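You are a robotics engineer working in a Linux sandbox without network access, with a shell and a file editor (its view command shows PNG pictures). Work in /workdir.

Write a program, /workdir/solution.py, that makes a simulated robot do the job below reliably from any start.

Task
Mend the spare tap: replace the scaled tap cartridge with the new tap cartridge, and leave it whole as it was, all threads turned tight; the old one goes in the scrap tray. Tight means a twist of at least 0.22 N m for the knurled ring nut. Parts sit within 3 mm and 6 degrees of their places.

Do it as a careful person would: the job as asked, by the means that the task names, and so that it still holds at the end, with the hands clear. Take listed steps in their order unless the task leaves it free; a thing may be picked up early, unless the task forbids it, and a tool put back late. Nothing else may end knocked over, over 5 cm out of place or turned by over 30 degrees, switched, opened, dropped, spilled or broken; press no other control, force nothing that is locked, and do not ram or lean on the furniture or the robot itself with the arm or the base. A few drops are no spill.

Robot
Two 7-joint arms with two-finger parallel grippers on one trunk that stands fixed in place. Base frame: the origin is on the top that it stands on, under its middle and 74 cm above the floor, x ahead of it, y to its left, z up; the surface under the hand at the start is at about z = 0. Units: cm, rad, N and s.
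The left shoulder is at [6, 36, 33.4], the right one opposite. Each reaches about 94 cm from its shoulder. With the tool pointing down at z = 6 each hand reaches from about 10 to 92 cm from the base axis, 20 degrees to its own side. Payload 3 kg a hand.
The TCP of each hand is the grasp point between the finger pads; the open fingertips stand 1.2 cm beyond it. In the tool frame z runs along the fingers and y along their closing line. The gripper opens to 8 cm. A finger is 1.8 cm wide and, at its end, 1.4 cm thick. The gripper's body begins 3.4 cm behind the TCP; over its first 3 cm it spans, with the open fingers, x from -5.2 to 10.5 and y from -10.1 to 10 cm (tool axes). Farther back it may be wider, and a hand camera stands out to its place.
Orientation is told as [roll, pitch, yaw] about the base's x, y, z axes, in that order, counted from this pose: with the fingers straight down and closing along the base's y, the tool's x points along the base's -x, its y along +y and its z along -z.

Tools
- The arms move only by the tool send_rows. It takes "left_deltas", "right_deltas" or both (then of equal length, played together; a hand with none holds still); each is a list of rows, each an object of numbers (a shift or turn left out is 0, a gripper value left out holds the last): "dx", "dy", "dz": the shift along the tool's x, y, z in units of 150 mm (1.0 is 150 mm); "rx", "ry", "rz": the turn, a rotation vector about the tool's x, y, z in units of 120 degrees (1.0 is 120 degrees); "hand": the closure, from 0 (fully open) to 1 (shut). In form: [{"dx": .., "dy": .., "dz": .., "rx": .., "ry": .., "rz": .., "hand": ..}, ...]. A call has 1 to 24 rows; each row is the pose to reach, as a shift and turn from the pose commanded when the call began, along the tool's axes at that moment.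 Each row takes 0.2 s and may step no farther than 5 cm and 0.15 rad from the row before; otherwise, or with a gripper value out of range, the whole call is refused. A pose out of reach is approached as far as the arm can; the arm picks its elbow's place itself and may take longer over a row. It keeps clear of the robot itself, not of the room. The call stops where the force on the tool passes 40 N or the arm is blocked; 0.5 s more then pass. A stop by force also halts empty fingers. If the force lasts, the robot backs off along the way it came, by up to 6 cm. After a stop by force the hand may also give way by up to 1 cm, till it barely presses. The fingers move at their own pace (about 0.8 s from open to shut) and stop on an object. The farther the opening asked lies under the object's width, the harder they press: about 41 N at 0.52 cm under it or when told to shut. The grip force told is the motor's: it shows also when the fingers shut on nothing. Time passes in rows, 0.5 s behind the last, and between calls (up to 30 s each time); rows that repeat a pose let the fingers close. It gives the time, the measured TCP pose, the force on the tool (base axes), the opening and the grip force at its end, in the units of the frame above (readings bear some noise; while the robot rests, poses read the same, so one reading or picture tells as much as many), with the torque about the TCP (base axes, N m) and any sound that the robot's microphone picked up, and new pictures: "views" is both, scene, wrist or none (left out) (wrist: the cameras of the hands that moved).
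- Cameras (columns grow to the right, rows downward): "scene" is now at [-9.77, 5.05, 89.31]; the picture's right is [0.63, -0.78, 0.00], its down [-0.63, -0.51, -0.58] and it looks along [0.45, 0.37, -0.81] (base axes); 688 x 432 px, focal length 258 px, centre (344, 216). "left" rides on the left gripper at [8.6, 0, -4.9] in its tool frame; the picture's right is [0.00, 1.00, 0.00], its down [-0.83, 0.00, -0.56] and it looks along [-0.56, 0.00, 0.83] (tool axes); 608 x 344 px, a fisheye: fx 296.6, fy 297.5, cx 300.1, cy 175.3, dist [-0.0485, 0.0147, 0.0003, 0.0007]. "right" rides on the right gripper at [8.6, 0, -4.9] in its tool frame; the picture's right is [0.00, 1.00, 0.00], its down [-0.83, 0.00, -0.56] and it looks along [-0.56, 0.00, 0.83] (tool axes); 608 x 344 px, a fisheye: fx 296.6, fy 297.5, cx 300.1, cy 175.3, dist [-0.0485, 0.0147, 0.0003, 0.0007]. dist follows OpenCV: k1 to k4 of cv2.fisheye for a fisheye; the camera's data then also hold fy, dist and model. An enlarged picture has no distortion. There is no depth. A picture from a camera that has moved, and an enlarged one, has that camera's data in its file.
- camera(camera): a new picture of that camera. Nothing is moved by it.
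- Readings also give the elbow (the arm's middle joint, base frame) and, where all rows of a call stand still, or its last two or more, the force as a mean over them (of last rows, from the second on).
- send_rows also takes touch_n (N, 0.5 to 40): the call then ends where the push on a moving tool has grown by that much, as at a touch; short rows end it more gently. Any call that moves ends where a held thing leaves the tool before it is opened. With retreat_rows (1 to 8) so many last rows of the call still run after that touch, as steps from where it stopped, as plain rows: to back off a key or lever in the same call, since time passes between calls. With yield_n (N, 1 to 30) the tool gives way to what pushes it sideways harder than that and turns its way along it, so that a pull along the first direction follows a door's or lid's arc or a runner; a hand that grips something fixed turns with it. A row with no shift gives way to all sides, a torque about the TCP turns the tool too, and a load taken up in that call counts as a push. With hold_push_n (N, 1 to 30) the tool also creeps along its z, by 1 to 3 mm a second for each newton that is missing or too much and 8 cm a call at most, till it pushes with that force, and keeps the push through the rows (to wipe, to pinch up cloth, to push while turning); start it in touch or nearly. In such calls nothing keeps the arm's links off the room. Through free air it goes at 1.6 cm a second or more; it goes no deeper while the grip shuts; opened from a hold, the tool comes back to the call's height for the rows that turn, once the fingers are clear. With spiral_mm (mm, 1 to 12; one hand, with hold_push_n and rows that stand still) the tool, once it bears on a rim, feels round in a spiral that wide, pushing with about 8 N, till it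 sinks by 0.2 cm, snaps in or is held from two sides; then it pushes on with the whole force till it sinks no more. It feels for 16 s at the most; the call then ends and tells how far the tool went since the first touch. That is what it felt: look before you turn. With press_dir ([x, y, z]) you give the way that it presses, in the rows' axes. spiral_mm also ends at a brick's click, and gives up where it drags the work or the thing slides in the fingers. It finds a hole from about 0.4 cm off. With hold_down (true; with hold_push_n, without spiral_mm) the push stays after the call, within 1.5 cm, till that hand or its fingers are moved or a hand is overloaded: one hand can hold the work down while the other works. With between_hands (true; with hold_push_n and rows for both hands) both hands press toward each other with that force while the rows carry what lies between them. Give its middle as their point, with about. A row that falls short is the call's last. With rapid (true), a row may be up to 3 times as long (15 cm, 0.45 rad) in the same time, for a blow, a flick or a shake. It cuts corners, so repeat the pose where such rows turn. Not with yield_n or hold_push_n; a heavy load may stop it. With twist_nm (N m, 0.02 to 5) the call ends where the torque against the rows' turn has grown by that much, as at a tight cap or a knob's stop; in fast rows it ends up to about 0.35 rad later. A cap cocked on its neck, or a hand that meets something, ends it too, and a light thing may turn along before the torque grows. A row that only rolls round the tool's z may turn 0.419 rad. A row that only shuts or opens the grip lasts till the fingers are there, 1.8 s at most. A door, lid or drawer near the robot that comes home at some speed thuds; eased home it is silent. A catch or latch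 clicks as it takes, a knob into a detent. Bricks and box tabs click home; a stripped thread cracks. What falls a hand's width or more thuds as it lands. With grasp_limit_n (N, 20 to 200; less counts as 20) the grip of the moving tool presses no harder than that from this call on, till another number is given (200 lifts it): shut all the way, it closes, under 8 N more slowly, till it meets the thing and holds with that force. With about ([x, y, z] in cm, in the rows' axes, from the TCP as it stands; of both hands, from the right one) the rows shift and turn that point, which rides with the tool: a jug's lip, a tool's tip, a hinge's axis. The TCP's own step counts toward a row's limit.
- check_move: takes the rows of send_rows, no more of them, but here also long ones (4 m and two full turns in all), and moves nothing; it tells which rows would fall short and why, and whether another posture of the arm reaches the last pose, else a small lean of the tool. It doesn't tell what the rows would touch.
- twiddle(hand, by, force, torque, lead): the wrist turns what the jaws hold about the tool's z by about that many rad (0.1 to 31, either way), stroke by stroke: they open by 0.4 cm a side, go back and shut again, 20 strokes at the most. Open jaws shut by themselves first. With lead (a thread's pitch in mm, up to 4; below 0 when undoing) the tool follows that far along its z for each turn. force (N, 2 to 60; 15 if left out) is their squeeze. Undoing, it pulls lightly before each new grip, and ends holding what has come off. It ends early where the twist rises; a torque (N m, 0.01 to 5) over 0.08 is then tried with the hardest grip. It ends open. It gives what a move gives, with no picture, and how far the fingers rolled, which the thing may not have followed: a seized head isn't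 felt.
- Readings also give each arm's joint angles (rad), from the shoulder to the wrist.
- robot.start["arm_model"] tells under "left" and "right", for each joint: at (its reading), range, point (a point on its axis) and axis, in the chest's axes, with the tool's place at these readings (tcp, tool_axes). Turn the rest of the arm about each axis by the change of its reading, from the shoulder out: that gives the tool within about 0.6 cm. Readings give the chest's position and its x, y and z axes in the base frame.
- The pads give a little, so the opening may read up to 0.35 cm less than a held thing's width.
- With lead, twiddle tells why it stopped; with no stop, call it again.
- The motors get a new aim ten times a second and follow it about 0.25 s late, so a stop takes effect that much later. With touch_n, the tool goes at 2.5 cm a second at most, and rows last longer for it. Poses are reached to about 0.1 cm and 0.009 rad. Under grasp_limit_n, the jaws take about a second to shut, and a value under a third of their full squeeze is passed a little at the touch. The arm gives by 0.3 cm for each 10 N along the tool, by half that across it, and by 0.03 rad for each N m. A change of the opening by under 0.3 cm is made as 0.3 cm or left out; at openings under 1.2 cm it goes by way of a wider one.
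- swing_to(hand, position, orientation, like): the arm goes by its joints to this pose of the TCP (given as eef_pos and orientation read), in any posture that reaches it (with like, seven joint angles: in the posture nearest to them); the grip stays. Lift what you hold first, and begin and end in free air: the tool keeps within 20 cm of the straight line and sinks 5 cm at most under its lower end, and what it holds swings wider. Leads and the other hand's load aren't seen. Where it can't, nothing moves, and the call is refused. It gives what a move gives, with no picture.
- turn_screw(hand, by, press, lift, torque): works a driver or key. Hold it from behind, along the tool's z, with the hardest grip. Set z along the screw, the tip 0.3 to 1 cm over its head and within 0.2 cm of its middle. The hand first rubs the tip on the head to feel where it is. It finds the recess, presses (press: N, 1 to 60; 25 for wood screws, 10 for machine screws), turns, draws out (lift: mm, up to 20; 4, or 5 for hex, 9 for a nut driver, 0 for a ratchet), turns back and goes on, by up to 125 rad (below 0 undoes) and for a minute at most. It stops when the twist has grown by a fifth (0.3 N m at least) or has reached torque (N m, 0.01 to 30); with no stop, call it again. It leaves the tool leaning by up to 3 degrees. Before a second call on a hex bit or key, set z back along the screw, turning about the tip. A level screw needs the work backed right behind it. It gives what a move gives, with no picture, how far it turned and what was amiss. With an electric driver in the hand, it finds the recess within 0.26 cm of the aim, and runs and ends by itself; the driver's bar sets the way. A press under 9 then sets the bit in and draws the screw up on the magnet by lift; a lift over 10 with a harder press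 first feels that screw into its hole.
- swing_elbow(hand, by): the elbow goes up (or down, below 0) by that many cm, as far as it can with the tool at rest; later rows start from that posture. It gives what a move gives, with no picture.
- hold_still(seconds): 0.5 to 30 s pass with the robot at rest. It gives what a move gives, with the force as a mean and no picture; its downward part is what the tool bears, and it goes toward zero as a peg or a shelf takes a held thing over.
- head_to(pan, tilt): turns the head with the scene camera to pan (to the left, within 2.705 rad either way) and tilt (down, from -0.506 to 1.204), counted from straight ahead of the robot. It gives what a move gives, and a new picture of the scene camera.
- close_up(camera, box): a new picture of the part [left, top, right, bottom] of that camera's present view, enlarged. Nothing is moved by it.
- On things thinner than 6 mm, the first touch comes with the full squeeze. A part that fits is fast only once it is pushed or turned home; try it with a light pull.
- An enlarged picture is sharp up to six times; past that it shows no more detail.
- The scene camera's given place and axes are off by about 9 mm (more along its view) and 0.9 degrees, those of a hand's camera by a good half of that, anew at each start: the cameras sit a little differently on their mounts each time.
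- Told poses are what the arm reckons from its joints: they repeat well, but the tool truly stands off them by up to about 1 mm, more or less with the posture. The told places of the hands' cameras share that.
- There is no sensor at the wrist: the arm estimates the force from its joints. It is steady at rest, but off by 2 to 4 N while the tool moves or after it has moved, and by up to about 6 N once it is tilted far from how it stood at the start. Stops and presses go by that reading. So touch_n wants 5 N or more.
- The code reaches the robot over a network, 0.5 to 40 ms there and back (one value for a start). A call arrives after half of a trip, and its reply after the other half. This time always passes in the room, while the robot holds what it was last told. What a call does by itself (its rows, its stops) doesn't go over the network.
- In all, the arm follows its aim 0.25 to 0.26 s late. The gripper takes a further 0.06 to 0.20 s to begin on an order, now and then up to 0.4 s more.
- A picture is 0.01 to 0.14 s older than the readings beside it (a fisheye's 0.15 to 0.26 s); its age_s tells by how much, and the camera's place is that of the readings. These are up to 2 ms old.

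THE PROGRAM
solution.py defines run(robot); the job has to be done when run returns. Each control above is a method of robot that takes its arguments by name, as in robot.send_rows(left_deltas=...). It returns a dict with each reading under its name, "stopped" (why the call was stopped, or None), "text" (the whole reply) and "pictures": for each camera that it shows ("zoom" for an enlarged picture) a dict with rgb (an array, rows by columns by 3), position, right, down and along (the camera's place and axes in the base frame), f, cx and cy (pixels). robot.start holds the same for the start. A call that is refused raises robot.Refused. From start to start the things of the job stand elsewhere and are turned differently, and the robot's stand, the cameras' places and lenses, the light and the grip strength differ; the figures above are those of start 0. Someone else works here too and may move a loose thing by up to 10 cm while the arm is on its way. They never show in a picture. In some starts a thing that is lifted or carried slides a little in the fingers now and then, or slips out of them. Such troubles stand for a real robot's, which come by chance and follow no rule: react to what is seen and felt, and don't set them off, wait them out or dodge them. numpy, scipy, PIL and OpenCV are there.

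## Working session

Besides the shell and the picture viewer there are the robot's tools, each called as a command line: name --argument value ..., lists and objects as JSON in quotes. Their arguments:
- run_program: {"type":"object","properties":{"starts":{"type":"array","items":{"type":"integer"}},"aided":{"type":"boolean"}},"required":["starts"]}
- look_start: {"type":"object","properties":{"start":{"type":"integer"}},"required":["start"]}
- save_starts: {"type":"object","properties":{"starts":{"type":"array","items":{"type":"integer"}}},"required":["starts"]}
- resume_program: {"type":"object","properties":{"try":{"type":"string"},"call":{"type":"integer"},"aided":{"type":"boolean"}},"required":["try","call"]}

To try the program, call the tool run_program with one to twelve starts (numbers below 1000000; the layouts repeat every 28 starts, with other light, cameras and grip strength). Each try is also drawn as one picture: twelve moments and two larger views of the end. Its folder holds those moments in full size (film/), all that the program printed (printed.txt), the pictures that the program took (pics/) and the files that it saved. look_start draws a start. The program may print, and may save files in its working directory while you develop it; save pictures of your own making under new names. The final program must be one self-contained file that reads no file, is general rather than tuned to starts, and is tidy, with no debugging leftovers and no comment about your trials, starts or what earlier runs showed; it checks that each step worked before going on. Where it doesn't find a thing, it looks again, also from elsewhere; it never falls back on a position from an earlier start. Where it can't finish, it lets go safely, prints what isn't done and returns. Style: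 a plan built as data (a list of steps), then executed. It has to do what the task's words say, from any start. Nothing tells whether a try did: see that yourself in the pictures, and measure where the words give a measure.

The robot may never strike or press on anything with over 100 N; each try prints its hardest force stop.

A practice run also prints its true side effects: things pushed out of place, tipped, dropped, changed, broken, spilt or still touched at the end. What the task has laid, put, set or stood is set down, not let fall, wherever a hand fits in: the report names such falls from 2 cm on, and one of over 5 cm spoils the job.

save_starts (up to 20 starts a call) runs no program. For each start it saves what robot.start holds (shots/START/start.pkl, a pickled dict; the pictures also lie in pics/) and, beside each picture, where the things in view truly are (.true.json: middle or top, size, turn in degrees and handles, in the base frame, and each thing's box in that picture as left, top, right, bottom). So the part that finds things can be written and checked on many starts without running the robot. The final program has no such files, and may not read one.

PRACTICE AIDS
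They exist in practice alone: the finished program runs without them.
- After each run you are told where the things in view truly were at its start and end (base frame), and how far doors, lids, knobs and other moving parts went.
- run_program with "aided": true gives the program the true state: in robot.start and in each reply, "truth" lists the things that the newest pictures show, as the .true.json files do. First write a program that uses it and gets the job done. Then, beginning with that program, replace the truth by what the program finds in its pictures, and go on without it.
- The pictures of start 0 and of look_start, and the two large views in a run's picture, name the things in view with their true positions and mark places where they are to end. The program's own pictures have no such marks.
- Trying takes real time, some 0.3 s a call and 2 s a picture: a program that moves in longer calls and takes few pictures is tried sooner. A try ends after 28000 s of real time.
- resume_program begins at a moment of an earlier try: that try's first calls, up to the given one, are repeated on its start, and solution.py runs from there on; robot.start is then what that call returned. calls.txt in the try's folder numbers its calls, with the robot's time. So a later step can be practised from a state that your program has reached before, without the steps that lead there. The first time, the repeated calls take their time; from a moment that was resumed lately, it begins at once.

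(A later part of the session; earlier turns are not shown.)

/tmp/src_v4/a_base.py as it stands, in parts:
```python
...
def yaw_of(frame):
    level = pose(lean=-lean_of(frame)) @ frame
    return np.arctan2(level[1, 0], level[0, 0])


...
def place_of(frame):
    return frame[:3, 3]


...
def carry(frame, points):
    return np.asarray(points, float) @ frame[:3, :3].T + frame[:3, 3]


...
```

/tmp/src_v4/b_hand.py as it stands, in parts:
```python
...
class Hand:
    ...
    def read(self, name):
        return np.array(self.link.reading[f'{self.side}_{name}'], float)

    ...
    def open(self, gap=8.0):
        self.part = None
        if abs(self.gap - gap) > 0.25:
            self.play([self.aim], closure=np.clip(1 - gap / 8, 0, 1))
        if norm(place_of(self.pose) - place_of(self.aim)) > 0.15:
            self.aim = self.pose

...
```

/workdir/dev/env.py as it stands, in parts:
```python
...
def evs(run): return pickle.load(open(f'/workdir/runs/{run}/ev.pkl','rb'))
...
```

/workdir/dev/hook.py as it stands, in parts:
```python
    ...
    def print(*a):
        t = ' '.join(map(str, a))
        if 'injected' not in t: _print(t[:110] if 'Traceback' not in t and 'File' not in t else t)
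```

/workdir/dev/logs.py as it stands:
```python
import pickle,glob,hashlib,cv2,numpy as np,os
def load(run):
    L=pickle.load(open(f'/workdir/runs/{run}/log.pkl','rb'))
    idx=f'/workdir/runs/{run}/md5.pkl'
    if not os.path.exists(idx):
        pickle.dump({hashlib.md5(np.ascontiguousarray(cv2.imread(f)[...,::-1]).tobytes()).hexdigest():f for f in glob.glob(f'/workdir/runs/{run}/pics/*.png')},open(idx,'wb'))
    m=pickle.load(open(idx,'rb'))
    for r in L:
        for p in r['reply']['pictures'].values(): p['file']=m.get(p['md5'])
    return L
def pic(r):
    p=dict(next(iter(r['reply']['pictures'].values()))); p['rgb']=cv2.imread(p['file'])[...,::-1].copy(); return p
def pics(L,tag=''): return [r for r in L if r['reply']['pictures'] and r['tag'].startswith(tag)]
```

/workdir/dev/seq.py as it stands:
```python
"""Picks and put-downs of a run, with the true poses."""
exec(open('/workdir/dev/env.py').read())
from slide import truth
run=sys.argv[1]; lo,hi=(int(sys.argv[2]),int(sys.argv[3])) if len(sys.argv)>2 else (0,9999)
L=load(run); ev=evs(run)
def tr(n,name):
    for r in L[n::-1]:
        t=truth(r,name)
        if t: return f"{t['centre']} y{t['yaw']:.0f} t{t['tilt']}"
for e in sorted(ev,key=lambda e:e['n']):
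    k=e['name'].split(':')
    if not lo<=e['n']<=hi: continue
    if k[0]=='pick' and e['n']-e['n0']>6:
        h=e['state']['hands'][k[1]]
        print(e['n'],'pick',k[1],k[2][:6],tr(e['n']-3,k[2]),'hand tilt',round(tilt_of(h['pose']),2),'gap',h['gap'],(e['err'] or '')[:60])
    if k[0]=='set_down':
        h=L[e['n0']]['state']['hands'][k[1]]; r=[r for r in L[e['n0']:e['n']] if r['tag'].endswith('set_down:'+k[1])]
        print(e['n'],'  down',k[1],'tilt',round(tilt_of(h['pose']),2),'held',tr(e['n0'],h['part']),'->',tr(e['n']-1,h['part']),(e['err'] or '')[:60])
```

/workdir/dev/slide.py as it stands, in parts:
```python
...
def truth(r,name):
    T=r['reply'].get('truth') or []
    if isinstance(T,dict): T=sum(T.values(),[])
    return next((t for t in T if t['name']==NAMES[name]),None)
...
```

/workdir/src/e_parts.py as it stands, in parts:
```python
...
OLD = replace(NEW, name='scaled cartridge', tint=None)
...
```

View /tmp/a.png

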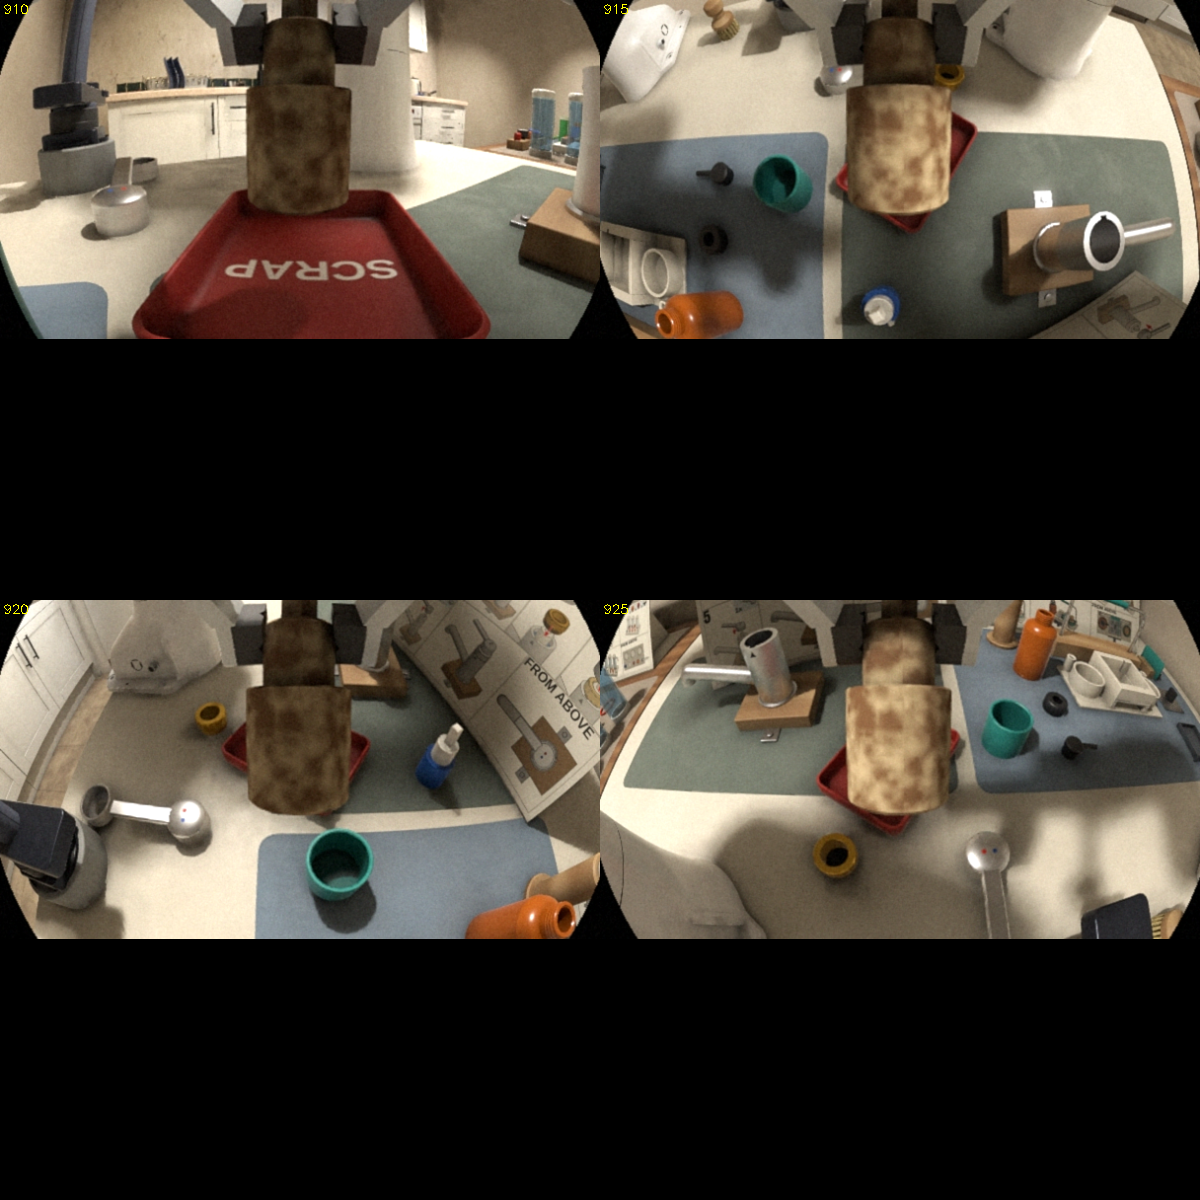

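```bash
cd /workdir && python3 - <<'E'
exec(open('/workdir/dev/env.py').read())
for run in ('029_start0','029_start6','029_start26','027_start25','029_start12'):
    L=load(run); last=-9
    for r in L:
        p=r['reply']
        if 'right_elbow' in p:
            for s,sg in (('right',-1),('left',1)):
                q=p[s+'_joint angles']
                if (sg*p[s+'_elbow'][1]>(43 if s=='right' else 55) or abs(q[2])>1.35) and r['n']-last>5:
                    last=r['n']
                    print(run[4:],r['n'],s[0],r['name'][:9],np.array(q).round(1),np.array(p[s+'_elbow']).round(),np.array(p[s+'_eef_pos']).round(),np.array(p[s+'_orientation']).round(1),r['tag'].split('/')[-2:][0][:18])
E
```

```text
start0 565 r send_rows [ 0.   0.5  1.5  2.2 -0.8  0.7 -2.7] [ 23. -27.  60.] [13. 22. 26.] [ 0.   0.3 -1.6] search:handle
start0 853 l send_rows [-0.8 -0.2  2.1  2.9  0.5  0.7 -0.3] [ 4. 23. 63.] [15. 18.  4.] [ 0.   0.5 -1. ] take:handle
start0 859 l send_rows [-0.8 -0.2  2.1  3.   0.5  0.6 -0.3] [ 4. 23. 63.] [15. 19.  4.] [-0.   0.5 -1. ] take:handle
start0 1141 l send_rows [ 1.  -1.2 -0.2  2.8 -0.4  1.8 -1.5] [-7. 59. 52.] [22. 29. 38.] [-0.2  0.2 -2.5] withdraw:left
start0 1151 r send_rows [ 1.2 -0.9 -0.   3.  -0.   1.  -0.4] [ -0. -54.  60.] [ 16. -11.  25.] [0.  0.  1.6] search:dome cover
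start0 1171 l send_rows [-0.4 -0.8  1.7  2.4  0.9  1.2 -0.2] [-11.  20.  56.] [16. -4. 14.] [ 0.   0.3 -0.8] drag_free:dome cov
start0 1177 l send_rows [-0.8 -0.6  2.1  2.2  0.7  1.1  0. ] [-3. 16. 58.] [ 16. -11.  12.] [-0.   0.3 -0.8] take:dome cover
start0 1184 r send_rows [ 1.6 -0.6 -0.2  2.8 -0.5  0.9 -1.4] [  8. -46.  64.] [17. -3. 26.] [ 0.   0.3 -3.1] search:dome cover
start0 1190 r send_rows [ 1.2 -0.5  0.1  2.8  0.4  1.   1. ] [  2. -43.  65.] [12. -3. 26.] [-0.   0.3 -0. ] search:dome cover
start0 1232 l send_rows [-0.6 -0.4  1.8  2.6  0.6  0.6 -0.9] [-0. 22. 62.] [26.  2. 11.] [ 0.   0.1 -1.6] approach:left:dome
start0 1248 r send_rows [ 1.1 -0.5  0.2  2.8  0.4  1.1  1. ] [  0. -43.  65.] [12. -3. 26.] [-0.   0.3 -0. ] search:dome cover
start0 1254 r hold_stil [ 1.3 -0.8 -0.2  3.  -0.2  0.9 -0.9] [  3. -52.  62.] [ 19. -11.  25.] [0.  0.  2.1] locate:left:dome c
start0 1406 r send_rows [-0.4  0.8  1.6  2.2 -0.9  1.1 -3. ] [ 29. -37.  56.] [30. 11. 26.] [ 0.   0.1 -1.6] search:ring nut
start0 1494 l send_rows [-0.2 -1.3  1.6  2.9  1.5  1.3  0.1] [-23.  22.  42.] [23. 11. 11.] [0. 0. 0.] hold:right:scaled 
start6 334 r send_rows [-0.7 -0.3  2.2  2.6  0.5  0.4  0.9] [ -0. -21.  62.] [18.  7. 10.] [ 0.  -0.1  0.1] approach:right:han
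start6 340 r hold_stil [-1.  -0.5  2.5  2.5  0.7  0.3  0.7] [ -0. -16.  59.] [18.  7.  5.] [ 0.  -0.1  0.1] pick:right:handle
start6 346 r hold_stil [-1.  -0.5  2.5  2.5  0.7  0.3  0.7] [ -0. -16.  58.] [19.  7.  4.] [-0.  -0.1  0.1] set_aside:right:ri
start6 352 r hold_stil [-1.2 -0.4  2.6  2.5  0.4  0.3  0.7] [  3. -18.  60.] [17.  9.  6.] [-0.  -0.1  0.4] set_down:right
start6 359 r swing_elb [-1.  -0.2  2.4  2.6  0.2  0.3  0.8] [  3. -22.  62.] [16.  9. 11.] [ 0.  -0.1  0.4] search:handle
start6 366 r send_rows [-0.9  0.6  2.2  2.7 -0.6  1.   0.2] [ 20. -43.  62.] [17.  1. 25.] [-0.   0.   1.6] search:handle
start6 372 r send_rows [-1.   0.2  2.3  2.4 -0.6  0.9 -1.4] [ 11. -33.  65.] [20. 10. 26.] [ 0.   0.3 -3.1] search:handle
start6 378 r send_rows [-1.1 -0.3  2.5  2.5  0.4  0.4  0.7] [  4. -20.  62.] [16.  9. 10.] [-0.   0.   0.4] approach:right:han
start6 384 r hold_stil [-1.1 -0.5  2.6  2.4  0.7  0.4  0.4] [  1. -16.  58.] [17.  9.  4.] [0.  0.  0.4] pick:right:handle
start6 390 r hold_stil [-1.  -0.5  2.5  2.4  0.9  0.4  0.3] [ -1. -15.  57.] [17.  9.  4.] [ 0.  -0.   0.4] set_aside:right:ri
start6 396 r send_rows [-1.2 -0.3  2.6  2.6  0.5  0.3 -2.1] [  3. -18.  61.] [17.  6.  6.] [-0.  0.  3.] set_aside:right:ri
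start6 402 r send_rows [-0.8 -0.3  2.2  2.6  0.5  0.4 -2.1] [  0. -22.  62.] [17.  6. 10.] [0. 0. 3.] set_aside:right:ri
start6 411 r send_rows [-1.1  0.2  2.4  2.4 -0.   1.2  0.4] [ 11. -34.  66.] [15.  4. 26.] [-0.   0.3  1. ] search:handle
start6 417 r hold_stil [-0.8 -0.3  2.2  2.6  0.5  0.4 -2.1] [  2. -22.  63.] [17.  6. 10.] [0.  0.  3.1] locate:right:handl
start6 424 r send_rows [-1.  -0.4  2.5  2.5  0.8  0.4 -2.4] [  1. -17.  60.] [17.  6.  5.] [-0.   0.   3.1] take:handle
start6 431 r send_rows [-0.9 -0.2  2.3  2.6  0.6  0.5 -2.3] [  4. -22.  63.] [18.  6. 11.] [-0.  -0.1  3.1] approach:right:han
start6 437 r send_rows [-1.1 -0.4  2.5  2.5  0.9  0.5 -2.5] [  1. -17.  60.] [18.  6.  5.] [-0.  -0.1  3.1] take:handle
start6 444 r send_rows [-0.5 -0.6  1.9  2.5  1.1  0.8  0.3] [ -8. -19.  58.] [18.  6. 10.] [0.  0.1 0.2] approach:right:han
start6 450 r hold_stil [-0.7 -0.7  2.1  2.5  1.2  0.7  0.5] [ -7. -16.  56.] [17.  6.  5.] [-0.   0.1 -0.1] pick:right:handle
start6 456 r hold_stil [-0.8 -0.6  2.2  2.5  1.2  0.6  0.5] [ -5. -16.  56.] [17.  6.  4.] [ 0.   0.1 -0.1] set_aside:right:ri
start6 462 r hold_stil [-1.1 -0.3  2.5  2.6  0.7  0.4  1. ] [  3. -20.  62.] [15.  6.  7.] [ 0.   0.1 -0.3] set_down:right
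start6 470 r send_rows [-0.8  1.   2.1  2.6 -0.9  1.3 -0.2] [ 29. -48.  54.] [19. -1. 28.] [-0.  -0.   2.1] search:handle
start6 477 r send_rows [-1.1  0.2  2.4  2.4  0.1  1.1  0.8] [ 12. -35.  66.] [13.  5. 26.] [0.  0.3 0.5] search:handle
start6 483 r send_rows [-0.6  0.7  2.   2.6 -1.   0.8 -2.1] [ 24. -40.  61.] [16.  8. 27.] [-0.   0.3 -2.1] search:handle
start6 489 r send_rows [-1.  -0.2  2.4  2.6  0.6  0.4 -1.9] [  5. -23.  63.] [16.  6. 11.] [-0.  -0.1  2.7] approach:right:han
start6 495 r hold_stil [-1.1 -0.4  2.5  2.5  0.9  0.4 -2.1] [  2. -18.  60.] [16.  6.  5.] [-0.  -0.1  2.8] pick:right:handle
start6 501 r hold_stil [-1.  -0.4  2.4  2.5  1.   0.4 -2.2] [ -1. -17.  59.] [15.  6.  5.] [-0.  -0.1  2.8] set_aside:right:ri
start6 507 r hold_stil [-0.9  0.2  2.2  2.6 -0.2  0.7 -1.3] [ 13. -34.  65.] [15.  6. 20.] [-0.  -0.1  2.8] come_free
start6 514 r send_rows [-0.8  0.1  2.   2.4 -0.1  0.8 -2.4] [ 11. -31.  65.] [23. 10. 25.] [-0.  -0.  -2.6] search:handle
start6 520 r send_rows [-1.1  0.3  2.4  2.4  0.1  1.1  0.8] [ 12. -35.  66.] [13.  5. 26.] [0.  0.3 0.5] search:handle
start6 526 r hold_stil [-1.1  0.6  2.3  2.7 -0.6  0.9 -0.5] [ 18. -46.  62.] [20. -2. 25.] [ 0.  -0.   2.1] take:handle
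start6 532 r hold_stil [-1.2 -0.5  2.5  2.2  0.5  0.6 -0.9] [  2. -15.  58.] [20. 16. 10.] [0.  0.  1.8] locate:right:handl
start6 538 r send_rows [-1.2 -0.6  2.6  2.2  0.7  0.5 -1. ] [  1. -12.  55.] [20. 16.  4.] [0.  0.  1.8] take:handle
start6 545 r swing_elb [-1.4 -0.6  2.8  2.2  0.5  0.4 -0.8] [  5. -12.  56.] [20. 16.  4.] [0.  0.  1.8] set_aside:right:ri
start6 551 r send_rows [-1.2 -0.5  2.6  2.5  0.9  0.3  0.4] [  1. -15.  58.] [17.  6.  2.] [ 0.  -0.   0.3] set_aside:right:ri
start6 558 r swing_elb [-0.9 -0.3  2.3  2.6  0.5  0.4  0.7] [  2. -22.  63.] [17.  6. 10.] [ 0.  -0.   0.3] approach:right:dom
start6 564 r send_rows [-1.3 -0.8  2.3  1.6  0.7  1.   0.7] [ 6. -8. 51.] [36. 26. 15.] [ 0. -0. -0.] take:dome cover
start6 574 r swing_elb [-1.6 -0.6  2.7  1.7  0.3  0.9  0.9] [ 11. -12.  54.] [35. 26. 17.] [ 0. -0.  0.] set_aside:right:ri
start6 581 r send_rows [-1.3 -0.9  2.5  1.6  0.5  1.8 -0.1] [ 4. -7. 49.] [18. 12. 11.] [-0.   0.9  1. ] take_off:dome cove
start6 587 r send_rows [-1.3 -0.9  2.5  1.6  0.5  1.8 -0.1] [ 4. -7. 49.] [18. 12. 10.] [-0.   0.9  1.1] come_free
start6 596 r send_rows [-0.4  0.   1.8  2.2 -0.3  1.2 -0.6] [  9. -28.  65.] [19. 10. 26.] [-0.   0.3  2.1] search:dome cover
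start6 602 r hold_stil [-0.4  0.6  1.8  2.4 -1.   0.8 -2.2] [ 23. -35.  61.] [19. 14. 26.] [ 0.   0.3 -2.1] hold:right:dome co
start6 608 r hold_stil [-0.9 -0.3  2.4  2.3  0.4  0.6 -1.5] [  1. -20.  61.] [14. 15. 14.] [-0.   0.   2.6] locate:right:dome 
start6 615 r send_rows [-1.5  0.3  2.2  2.  -0.3  1.3  0.3] [ 13. -41.  65.] [ 50. -10.  42.] [ 0.  -0.   0.4] approach:left:dome
start6 621 r hold_stil [-1.5  0.3  2.2  2.  -0.3  1.3  0.3] [ 13. -41.  65.] [ 50. -10.  42.] [ 0.  -0.   0.4] pick:left:dome cov
start6 627 r hold_stil [-1.5  0.3  2.2  2.  -0.3  1.3  0.3] [ 13. -41.  65.] [ 50. -10.  42.] [ 0.  -0.   0.4] set_aside:left:rig
start6 633 r hold_stil [-1.5  0.3  2.2  2.  -0.3  1.3  0.3] [ 13. -41.  65.] [ 50. -10.  42.] [ 0.  -0.   0.4] set_down:left
start6 640 r send_rows [-1.5  0.3  2.2  2.  -0.3  1.3  0.3] [ 13. -41.  65.] [ 50. -10.  42.] [ 0.  -0.   0.4] withdraw:left
start6 646 r send_rows [-1.3  0.6  2.5  2.7 -0.2  1.1  0.9] [ 15. -47.  63.] [14. -5. 26.] [-0.   0.3  0.5] search:dome cover
start6 652 r send_rows [-1.2  1.   2.4  2.8 -0.6  1.3 -0.2] [ 19. -57.  55.] [ 19. -10.  28.] [0.  0.  1.8] search:dome cover
start6 658 r send_rows [-1.1  0.7  2.5  2.7 -0.7  1.2 -0.8] [ 16. -47.  62.] [18. -5. 26.] [0.  0.3 2.6] search:dome cover
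start6 664 r send_rows [-1.3  0.7  2.5  2.8 -0.1  1.   1.4] [ 15. -49.  62.] [14. -4. 26.] [-0.   0.3 -0. ] search:dome cover
start6 670 r send_rows [-0.8  0.8  2.   2.6 -0.7  1.1 -1.2] [ 26. -45.  58.] [18.  1. 26.] [ 0.  -0.1  3. ] search:dome cover
start6 677 r send_rows [-0.9  0.   2.2  2.8 -0.1  0.5 -3.2] [  9. -29.  65.] [17. -2. 10.] [-0.  -0.1 -1.7] approach:right:dom
start6 684 r send_rows [-1.1 -0.3  2.5  2.8  0.6  0.3 -3.6] [  4. -21.  62.] [17. -3.  5.] [ 0.  -0.1 -1.8] take:dome cover
start6 692 r send_rows [-1.4  0.8  2.5  2.8 -0.1  1.  -1. ] [ 14. -52.  61.] [16. -4. 28.] [ 0.2 -0.3  2.3] set_aside:right:ri
start6 698 r send_rows [-1.4 -0.5  2.4  2.7  1.6  1.2  0.1] [  8. -15.  58.] [16. -6.  3.] [ 0.   0.8 -0.5] set_aside:right:ri
start6 705 r send_rows [-1.1  0.1  2.2  2.8  0.1  0.5  0.5] [ 11. -31.  65.] [19. -6. 10.] [-0.   0.2  0.5] approach:right:dom
start6 711 r hold_stil [-1.1 -0.2  2.4  2.8  0.8  0.4  0. ] [  5. -22.  63.] [18. -7.  5.] [0.  0.2 0.5] pick:right:dome co
start6 717 r hold_stil [-1.  -0.3  2.4  2.8  0.9  0.4 -0. ] [  3. -21.  62.] [17. -7.  4.] [-0.   0.2  0.5] set_aside:right:ri
start6 723 r hold_stil [-1.1 -0.5  2.5  2.2  0.6  0.8 -0.1] [  1. -14.  57.] [16. 12.  6.] [0.  0.2 1. ] set_down:right
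start6 729 r hold_stil [-1.  -0.5  2.4  2.2  0.5  0.9 -0.1] [  0. -15.  58.] [17. 14. 10.] [-0.   0.2  1. ] locate:right:dome 
start6 735 r hold_stil [-1.1 -0.4  2.5  2.4  0.5  0.5 -1.1] [  2. -18.  61.] [16. 12. 10.] [0.  0.  2.1] locate:right:dome 
start6 742 r send_rows [-1.1 -0.6  2.6  2.3  0.9  0.4 -1.4] [ -2. -13.  55.] [16. 12.  2.] [-0.  -0.   2.1] take:dome cover
start6 748 r swing_elb [-1.3 -0.5  2.7  2.4  0.6  0.4 -1.1] [  3. -14.  58.] [16. 12.  4.] [ 0.  -0.   2.1] set_aside:right:ri
start6 754 r send_rows [-1.4 -0.8  2.4  2.   0.9  0.7 -0.2] [ 8. -8. 50.] [39. 11.  2.] [0.  0.  0.5] set_aside:right:ri
start6 760 r swing_elb [-1.8 -0.5  2.8  2.1  0.3  0.6  0.2] [ 14. -16.  58.] [39. 11. 10.] [0.  0.  0.5] approach:right:rin
start6 766 r send_rows [-1.5 -0.6  2.5  1.6  0.5  1.   0.3] [  8. -11.  55.] [35. 26. 21.] [0.  0.  0.5] take:ring nut
start6 772 r send_rows [-1.3 -0.9  2.3  1.6  0.8  1.   1.5] [ 5. -8. 49.] [35. 26. 13.] [ 0.   0.  -0.8] unscrew:right
start6 778 r send_rows [-1.2 -1.   2.1  1.6  0.9  1.1  1.4] [ 3. -6. 47.] [35. 25. 13.] [ 0.  -0.  -0.8] unscrew:right
start6 784 r send_rows [-1.2 -1.   2.1  1.6  0.9  1.1  1.4] [ 3. -6. 47.] [36. 25. 13.] [-0.   0.  -0.7] unscrew:right
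start6 790 r send_rows [-1.6 -0.7  2.7  1.7  0.4  0.9 -3.2] [ 11. -10.  52.] [35. 25. 13.] [-0.  -0.  -2.2] lift_off:right:rin
start6 796 r send_rows [-1.2 -1.   2.1  1.6  0.9  1.1  1.4] [ 3. -7. 48.] [35. 25. 14.] [ 0.  -0.  -0.7] pick:right:ring nu
start6 803 r swing_elb [-1.7 -0.6  2.8  1.7  0.3  0.9  1.7] [ 12. -12.  55.] [36. 25. 18.] [-0.   0.  -0.7] set_aside:right:ri
start6 810 r send_rows [-1.4 -0.8  2.5  1.7  0.6  1.8 -0. ] [ 6. -8. 50.] [18. 12. 11.] [0.  0.9 0.8] take_off:ring nut
start6 816 r send_rows [-1.4 -0.8  2.5  1.7  0.6  1.8 -0. ] [ 6. -8. 50.] [18. 12. 11.] [0.  0.9 0.8] come_free
start6 825 r send_rows [-0.2  0.3  1.5  2.2 -0.2  1.2  0.5] [ 17. -29.  64.] [17. 10. 26.] [-0.   0.3  1.1] search:ring nut
start6 831 r send_rows [-0.2  0.4  1.7  2.3 -0.7  1.2 -0.8] [ 19. -31.  63.] [20. 11. 26.] [0.  0.3 2.6] search:ring nut
start6 837 r send_rows [-0.9 -0.1  2.3  2.6  0.2  0.5 -1.4] [  6. -25.  64.] [16.  8. 14.] [-0.   0.   2.6] inspect:ring nut
start6 843 r send_rows [-0.9 -0.2  2.4  2.5  0.3  0.5 -0.6] [  4. -23.  63.] [14. 10. 13.] [0.  0.  1.8] hold:right:ring nu
start6 851 r send_rows [-0.8  0.1  2.2  2.3  0.   1.2  0.3] [  9. -30.  65.] [13.  8. 26.] [-0.   0.3  1. ] search:ring nut
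start6 857 r hold_stil [-0.8  0.1  2.   2.4 -0.1  0.8 -1.8] [ 11. -31.  65.] [23. 10. 25.] [0.  0.  3.1] take:ring nut
start6 865 r swing_elb [-1.1  0.2  2.5  2.6 -0.2  0.5 -3.2] [ 10. -34.  66.] [14. 13. 26.] [ 0.   0.3 -1.6] approach:right:rin
start6 871 r send_rows [-1.  -0.3  2.5  2.5  0.4  0.5 -2.4] [  2. -20.  61.] [12. 11. 10.] [ 0.   0.  -2.7] take:ring nut
start6 877 r send_rows [-1.1 -0.5  2.7  2.4  0.7  0.4 -2.7] [ -1. -14.  57.] [12. 11.  2.] [-0.   0.  -2.7] take:ring nut
start6 884 r send_rows [-1.1 -0.5  2.5  2.4  0.4  0.5 -1.5] [ -0. -15.  58.] [15. 12.  6.] [0.  0.1 2.6] set_aside:right:ri
start6 890 r send_rows [-0.9 -0.4  2.4  2.4  0.3  0.5 -1.4] [ -0. -18.  60.] [15. 13. 10.] [0.  0.1 2.6] set_aside:right:ri
start6 899 r send_rows [-1.   0.   2.4  2.3  0.2  1.1  0.7] [  9. -29.  65.] [15. 10. 26.] [0.  0.3 0.5] search:ring nut
start6 905 r send_rows [-0.9  0.2  2.3  2.4 -0.6  0.7 -1.9] [ 11. -32.  66.] [19. 13. 26.] [-0.   0.3 -2.6] search:ring nut
start6 911 r hold_stil [-1.  -0.4  2.5  2.4  0.3  0.5 -1.4] [  1. -18.  60.] [14. 13. 10.] [0.  0.1 2.7] locate:right:ring 
start6 918 r send_rows [-1.1 -0.5  2.6  2.4  0.4  0.4 -1.5] [  1. -15.  58.] [15. 13.  5.] [0.  0.1 2.6] take:ring nut
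start6 925 r swing_elb [-1.2 -0.5  2.7  2.4  0.3  0.4 -1.4] [  2. -14.  58.] [15. 13.  4.] [-0.   0.1  2.6] set_aside:right:ri
start6 931 r send_rows [-1.1 -0.6  2.6  2.3  0.6  0.4 -1.6] [ -0. -13.  56.] [15. 12.  2.] [0.  0.1 2.6] set_aside:right:ri
start6 937 r send_rows [-0.8  0.   2.2  2.2 -0.1  1.2 -0.2] [  8. -28.  65.] [17.  9. 26.] [0.  0.3 1.6] search:ring nut
start6 943 r hold_stil [-0.8  0.2  2.2  2.4 -0.6  0.7 -1.9] [ 12. -33.  65.] [19. 13. 26.] [ 0.   0.3 -2.6] set_down:right
start6 949 r hold_stil [-1.   0.1  2.3  2.3  0.3  1.   1.2] [ 10. -31.  65.] [15. 11. 26.] [0.  0.3 0. ] set_down:right
start6 956 r send_rows [-0.9 -0.4  2.4  2.4  0.3  0.5  1.6] [ -0. -18.  60.] [15. 13. 10.] [ 0.  -0.1 -0.4] take:ring nut
start6 962 r send_rows [-1.  -0.6  2.5  2.3  0.6  0.4  1.5] [ -2. -13.  55.] [15. 13.  2.] [-0.  -0.1 -0.5] take:ring nut
start6 968 r swing_elb [-1.3 -0.5  2.7  2.4  0.2  0.4  1.8] [  3. -15.  58.] [15. 13.  4.] [-0.  -0.1 -0.5] set_aside:right:ri
start6 974 r hold_stil [-1.2  1.   2.   3.  -0.1  0.8  1.6] [ 21. -56.  55.] [14. -5. 25.] [ 0.   0.7 -0.5] set_aside:right:ri
start6 981 r send_rows [-0.6  0.9  0.9  2.9 -0.2  0.2  1. ] [ 33. -45.  49.] [14. -9.  3.] [ 0.   0.9 -0.5] set_aside:right:ri
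start6 989 r send_rows [-0.8  0.8  1.4  2.9 -0.9  0.7 -0.8] [ 29. -47.  54.] [18. -9.  9.] [ 0.3 -0.3  2.3] approach:right:rin
start26 528 l send_rows [ 0.9 -1.2 -0.9  2.7 -0.9  1.5  0.6] [-5. 62. 49.] [38. 42. 30.] [-0.  0.  0.] withdraw:left
start26 613 r send_rows [ 0.   0.5  1.4  2.2 -0.8  0.7 -2.8] [ 23. -27.  60.] [15. 22. 26.] [ 0.   0.3 -1.6] search:ring nut
start26 630 l send_rows [-0.2 -0.9  1.6  2.8  0.8  1.3 -0.8] [-18.  23.  52.] [15. 15. 11.] [-0.   0.6 -1.3] drag_free:ring nut
start26 636 l send_rows [-0.2 -0.8  1.7  2.7  0.8  1.3 -0.7] [-15.  23.  55.] [15. 13. 10.] [ 0.   0.6 -1.3] hold:right:ring nu
start26 649 r send_rows [-0.4  0.3  1.6  2.3 -0.4  0.8 -3.3] [ 18. -32.  64.] [27. 13. 26.] [-0.   0.1 -1.6] search:ring nut
start26 868 r send_rows [ 1.  -0.6  0.2  2.8  0.2  0.9 -2. ] [ -1. -44.  64.] [18. -5. 25.] [ 0.   0.  -3.1] search:scaled cart
start25 236 l send_rows [-2.2 -0.3  1.5  2.9  1.2  0.7 -2.9] [19. 33. 63.] [26. 55.  8.] [-0.  -0.3 -1.1] hold:right:new car
start12 397 l send_rows [ 0.8 -1.4  0.4  2.9  0.2  1.8 -0.7] [-17.  56.  45.] [10. 23. 34.] [ 0.   0.2 -1.6] search:dome cover
start12 403 l swing_elb [ 1.5 -1.1  0.2  3.   0.2  1.5 -0.1] [ 3. 60. 55.] [ 4. 19. 27.] [ 0.   0.3 -1.6] withdraw:left
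```

```bash
cd /workdir && python3 - <<'E'
exec(open('/workdir/dev/env.py').read())
from slide import truth
run='029_start3'; L=load(run); ev=evs(run)
for e in ev:
    if e['name'].startswith(('set_down','scrap')) and 'scrap' in e['path']:
        st=e['state']; f=st['loose'].get('scaled cartridge')
        t=None
        for r in L[e['n']-1::-1]:
            t=truth(r,'scaled cartridge')
            if t: break
        T=None
        for r in L[e['n']-1::-1]:
            TT=r['reply'].get('truth') or []
            TT=sum(TT.values(),[]) if isinstance(TT,dict) else TT
            T=[x for x in TT if 'tray' in x['name']]
            if T: break
        print(e['n'],e['name'],e['err'],None if f is None else carry(f,OLD.middle),t['centre'],t['tilt'],'tray',place_of(st['tray']),round(np.degrees(yaw_of(st['tray']))),T[0]['top'],T[0]['yaw'])
E
python3 dev/seq.py 029_start17 | grep -B2 -A2 "come to rest"
```

```text
590 scrap:scaled cartridge Setback('injected') None [22.5, 14.9, 4.6] 0 tray [21.35 14.01  0.  ] 106 [18.7, 13.1, 0.4] 30.0
682 set_down:right None [60.49  1.96  1.68] [61.5, 2.6, 1.6] 90 tray [18.85 13.01  0.  ] 29 [18.8, 13.0, 0.4] 30.0
701 scrap:scaled cartridge Setback('the scaled cartridge is not in the tray') None [61.5, 2.6, 3.6] 90 tray [18.85 13.01  0.  ] 29 [18.8, 13.0, 0.4] 30.0
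733 set_down:left None [38.78 -2.81  1.58] [39.3, -1.8, 1.6] 90 tray [19.35 12.26  0.  ] 29 [18.8, 13.0, 0.4] 30.0
780 set_down:right None [60.97  1.64  1.65] [61.8, 0.9, 1.6] 90 tray [19.35 12.26  0.  ] 29 [18.8, 13.0, 0.4] 30.0
799 scrap:scaled cartridge Setback('the scaled cartridge is not in the tray') None [61.8, 0.9, 3.6] 90 tray [19.35 12.26  0.  ] 29 [18.8, 13.0, 0.4] 30.0
832 set_down:left None [40.28 -2.93  1.55] [41.0, -2.0, 1.6] 90 tray [19.35 12.26  0.  ] 29 [18.8, 13.0, 0.4] 30.0
904 set_down:right None [18.82 12.96  2.03] [17.8, 12.4, 2.0] 90 tray [18.85 13.01  0.  ] 29 [18.8, 13.0, 0.4] 30.0
904 scrap:scaled cartridge None [18.82 12.96  2.03] [17.8, 12.4, 2.0] 90 tray [18.85 13.01  0.  ] 29 [18.8, 13.0, 0.4] 30.0
725   down right tilt 0.01 held [38.5, 21.8, 5.8] y30 t0 -> [38.6, 22.0, 1.7] y30 t0 
739 pick right handle [38.6, 22.0, 1.7] y30 t0 hand tilt 0.0 gap 4.16 
748   down right tilt 0.0 held [38.5, 20.4, 5.9] y29 t0 -> [38.6, 20.4, 1.7] y29 t0 Setback('the handle did not come to rest')
764   down right tilt 0.0 held [38.1, 22.0, 5.4] y0 t0 -> [38.2, 22.1, 1.7] y0 t0 
777 pick right handle [38.2, 22.1, 1.7] y0 t0 hand tilt 0.0 gap 4.16 
--
1031   down right tilt 0.01 held [36.9, 21.7, 5.7] y89 t5 -> [37.0, 22.0, 1.7] y90 t0 
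1044 pick right handle [37.0, 22.0, 1.7] y90 t0 hand tilt 0.11 gap 4.14 
1053   down right tilt 0.11 held [37.0, 23.6, 5.7] y-30 t1 -> [36.9, 23.7, 1.7] y-30 t1 Setback('the handle did not come to rest')
1069   down right tilt 0.11 held [36.8, 22.1, 5.6] y-30 t1 -> [36.9, 22.1, 1.7] y-30 t0 
1083 pick right handle [36.9, 22.1, 1.7] y-30 t0 hand tilt 0.0 gap 4.14 
```

```bash
cd /workdir && python3 - <<'E'
exec(open('/workdir/dev/env.py').read())
run='029_start17'; L=load(run)
for r in L[743:749]+L[1049:1054]:
    p=r['reply']
    if 'right_eef_pos' in p: print(r['n'],r['name'],{k:v for k,v in r['args'].items() if 'deltas' not in k},p['right_eef_pos'],p['right_contact_force'],p['stopped'])
E
python3 dev/seq.py 029_start17 | cut -c1-110 | sed -n 1,24p
```

```text
744 send_rows {} [41.22, 22.06, 5.7] [-0.7, -2.5, -2.0] None
745 hold_still {'seconds': 0.5} [41.19, 22.03, 5.6] [-0.7, -1.6, -1.2] None
747 send_rows {'touch_n': 8} [41.21, 22.0, 2.29] [-0.3, -0.1, 1.7] None
748 send_rows {'touch_n': 6} [41.22, 22.06, 1.45] [1.1, -1.8, 6.0] None
749 hold_still {'seconds': 1.0} [41.22, 22.06, 1.45] [1.1, -1.7, 6.0] None
1050 hold_still {'seconds': 0.5} [39.74, 21.95, 5.52] [-1.3, -2.3, -1.0] None
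1052 send_rows {'touch_n': 8} [39.54, 22.02, 2.39] [-0.4, -0.6, -0.6] None
1053 send_rows {'touch_n': 6} [39.65, 22.11, 1.51] [0.5, -2.1, 3.4] None
1054 hold_still {'seconds': 1.0} [39.65, 22.11, 1.5] [0.5, -2.1, 3.2] None
76 pick left new ca [40.4, 59.6, 4.2] y-153 t0 hand tilt 0.0 gap 0.86 
181 pick right new ca [39.1, 15.4, 1.6] y151 t90 hand tilt 0.1 gap 3.39 
208   down right tilt 0.09 held [14.8, 17.4, 5.7] y-88 t91 -> [14.8, 17.3, 1.6] y-87 t90 
224 pick right new ca [14.8, 17.3, 1.6] y-87 t90 hand tilt 0.1 gap 3.98 Setback('the right hand was held up: o
241 pick right new ca [14.8, 17.3, 1.6] y-87 t90 hand tilt 0.0 gap 3.47 
268   down right tilt 0.01 held [18.1, 9.2, 5.8] y121 t91 -> [18.3, 9.2, 1.6] y121 t90 
282 pick right new ca [18.3, 9.2, 1.6] y121 t90 hand tilt 0.0 gap 2.29 
308   down right tilt 0.01 held [15.7, 11.2, 5.8] y-179 t89 -> [15.8, 11.0, 1.6] y-179 t90 
322 pick right new ca [15.8, 11.0, 1.6] y-179 t90 hand tilt 0.03 gap 1.14 
349   down right tilt 0.02 held [15.6, 13.2, 6.0] y89 t91 -> [15.5, 13.2, 1.7] y90 t90 
362 pick right new ca [15.5, 13.2, 1.7] y90 t90 hand tilt 0.4 gap 1.15 
376   down right tilt 0.86 held [15.6, 14.6, 8.6] y-68 t18 -> [17.3, 13.4, 4.2] y-68 t0 
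395 pick right new ca [17.3, 13.4, 4.2] y-68 t0 hand tilt 0.0 gap 0.86 
408   down right tilt 0.02 held [15.8, 13.0, 8.1] y-89 t1 -> [15.9, 13.0, 4.2] y-89 t0 
421 pick right handle [35.5, 38.9, 15.0] y-90 t3 hand tilt 0.0 gap 4.16 
494 pick right handle [35.1, 21.3, 1.7] y4 t0 hand tilt 0.05 gap 4.16 
521   down right tilt 0.0 held [23.7, 29.0, 6.7] y37 t3 -> [23.3, 29.6, 1.7] y34 t0 
529 pick right handle [23.3, 29.6, 1.7] y34 t0 hand tilt 0.3 gap 6.16 
549 pick right handle [23.3, 29.6, 1.7] y34 t0 hand tilt 0.01 gap 4.18 
562   down right tilt 0.01 held [38.1, 23.5, 5.8] y0 t0 -> [38.2, 23.6, 1.7] y0 t0 
576 pick right handle [38.2, 23.6, 1.7] y0 t0 hand tilt 0.0 gap 4.14 
589   down right tilt 0.0 held [36.6, 19.0, 5.7] y0 t0 -> [36.6, 19.1, 1.7] y0 t0 
603 pick right handle [36.6, 19.1, 1.7] y0 t0 hand tilt 0.0 gap 4.18 
616   down right tilt 0.0 held [36.9, 21.8, 5.9] y90 t0 -> [36.9, 21.8, 1.7] y90 t0 
```

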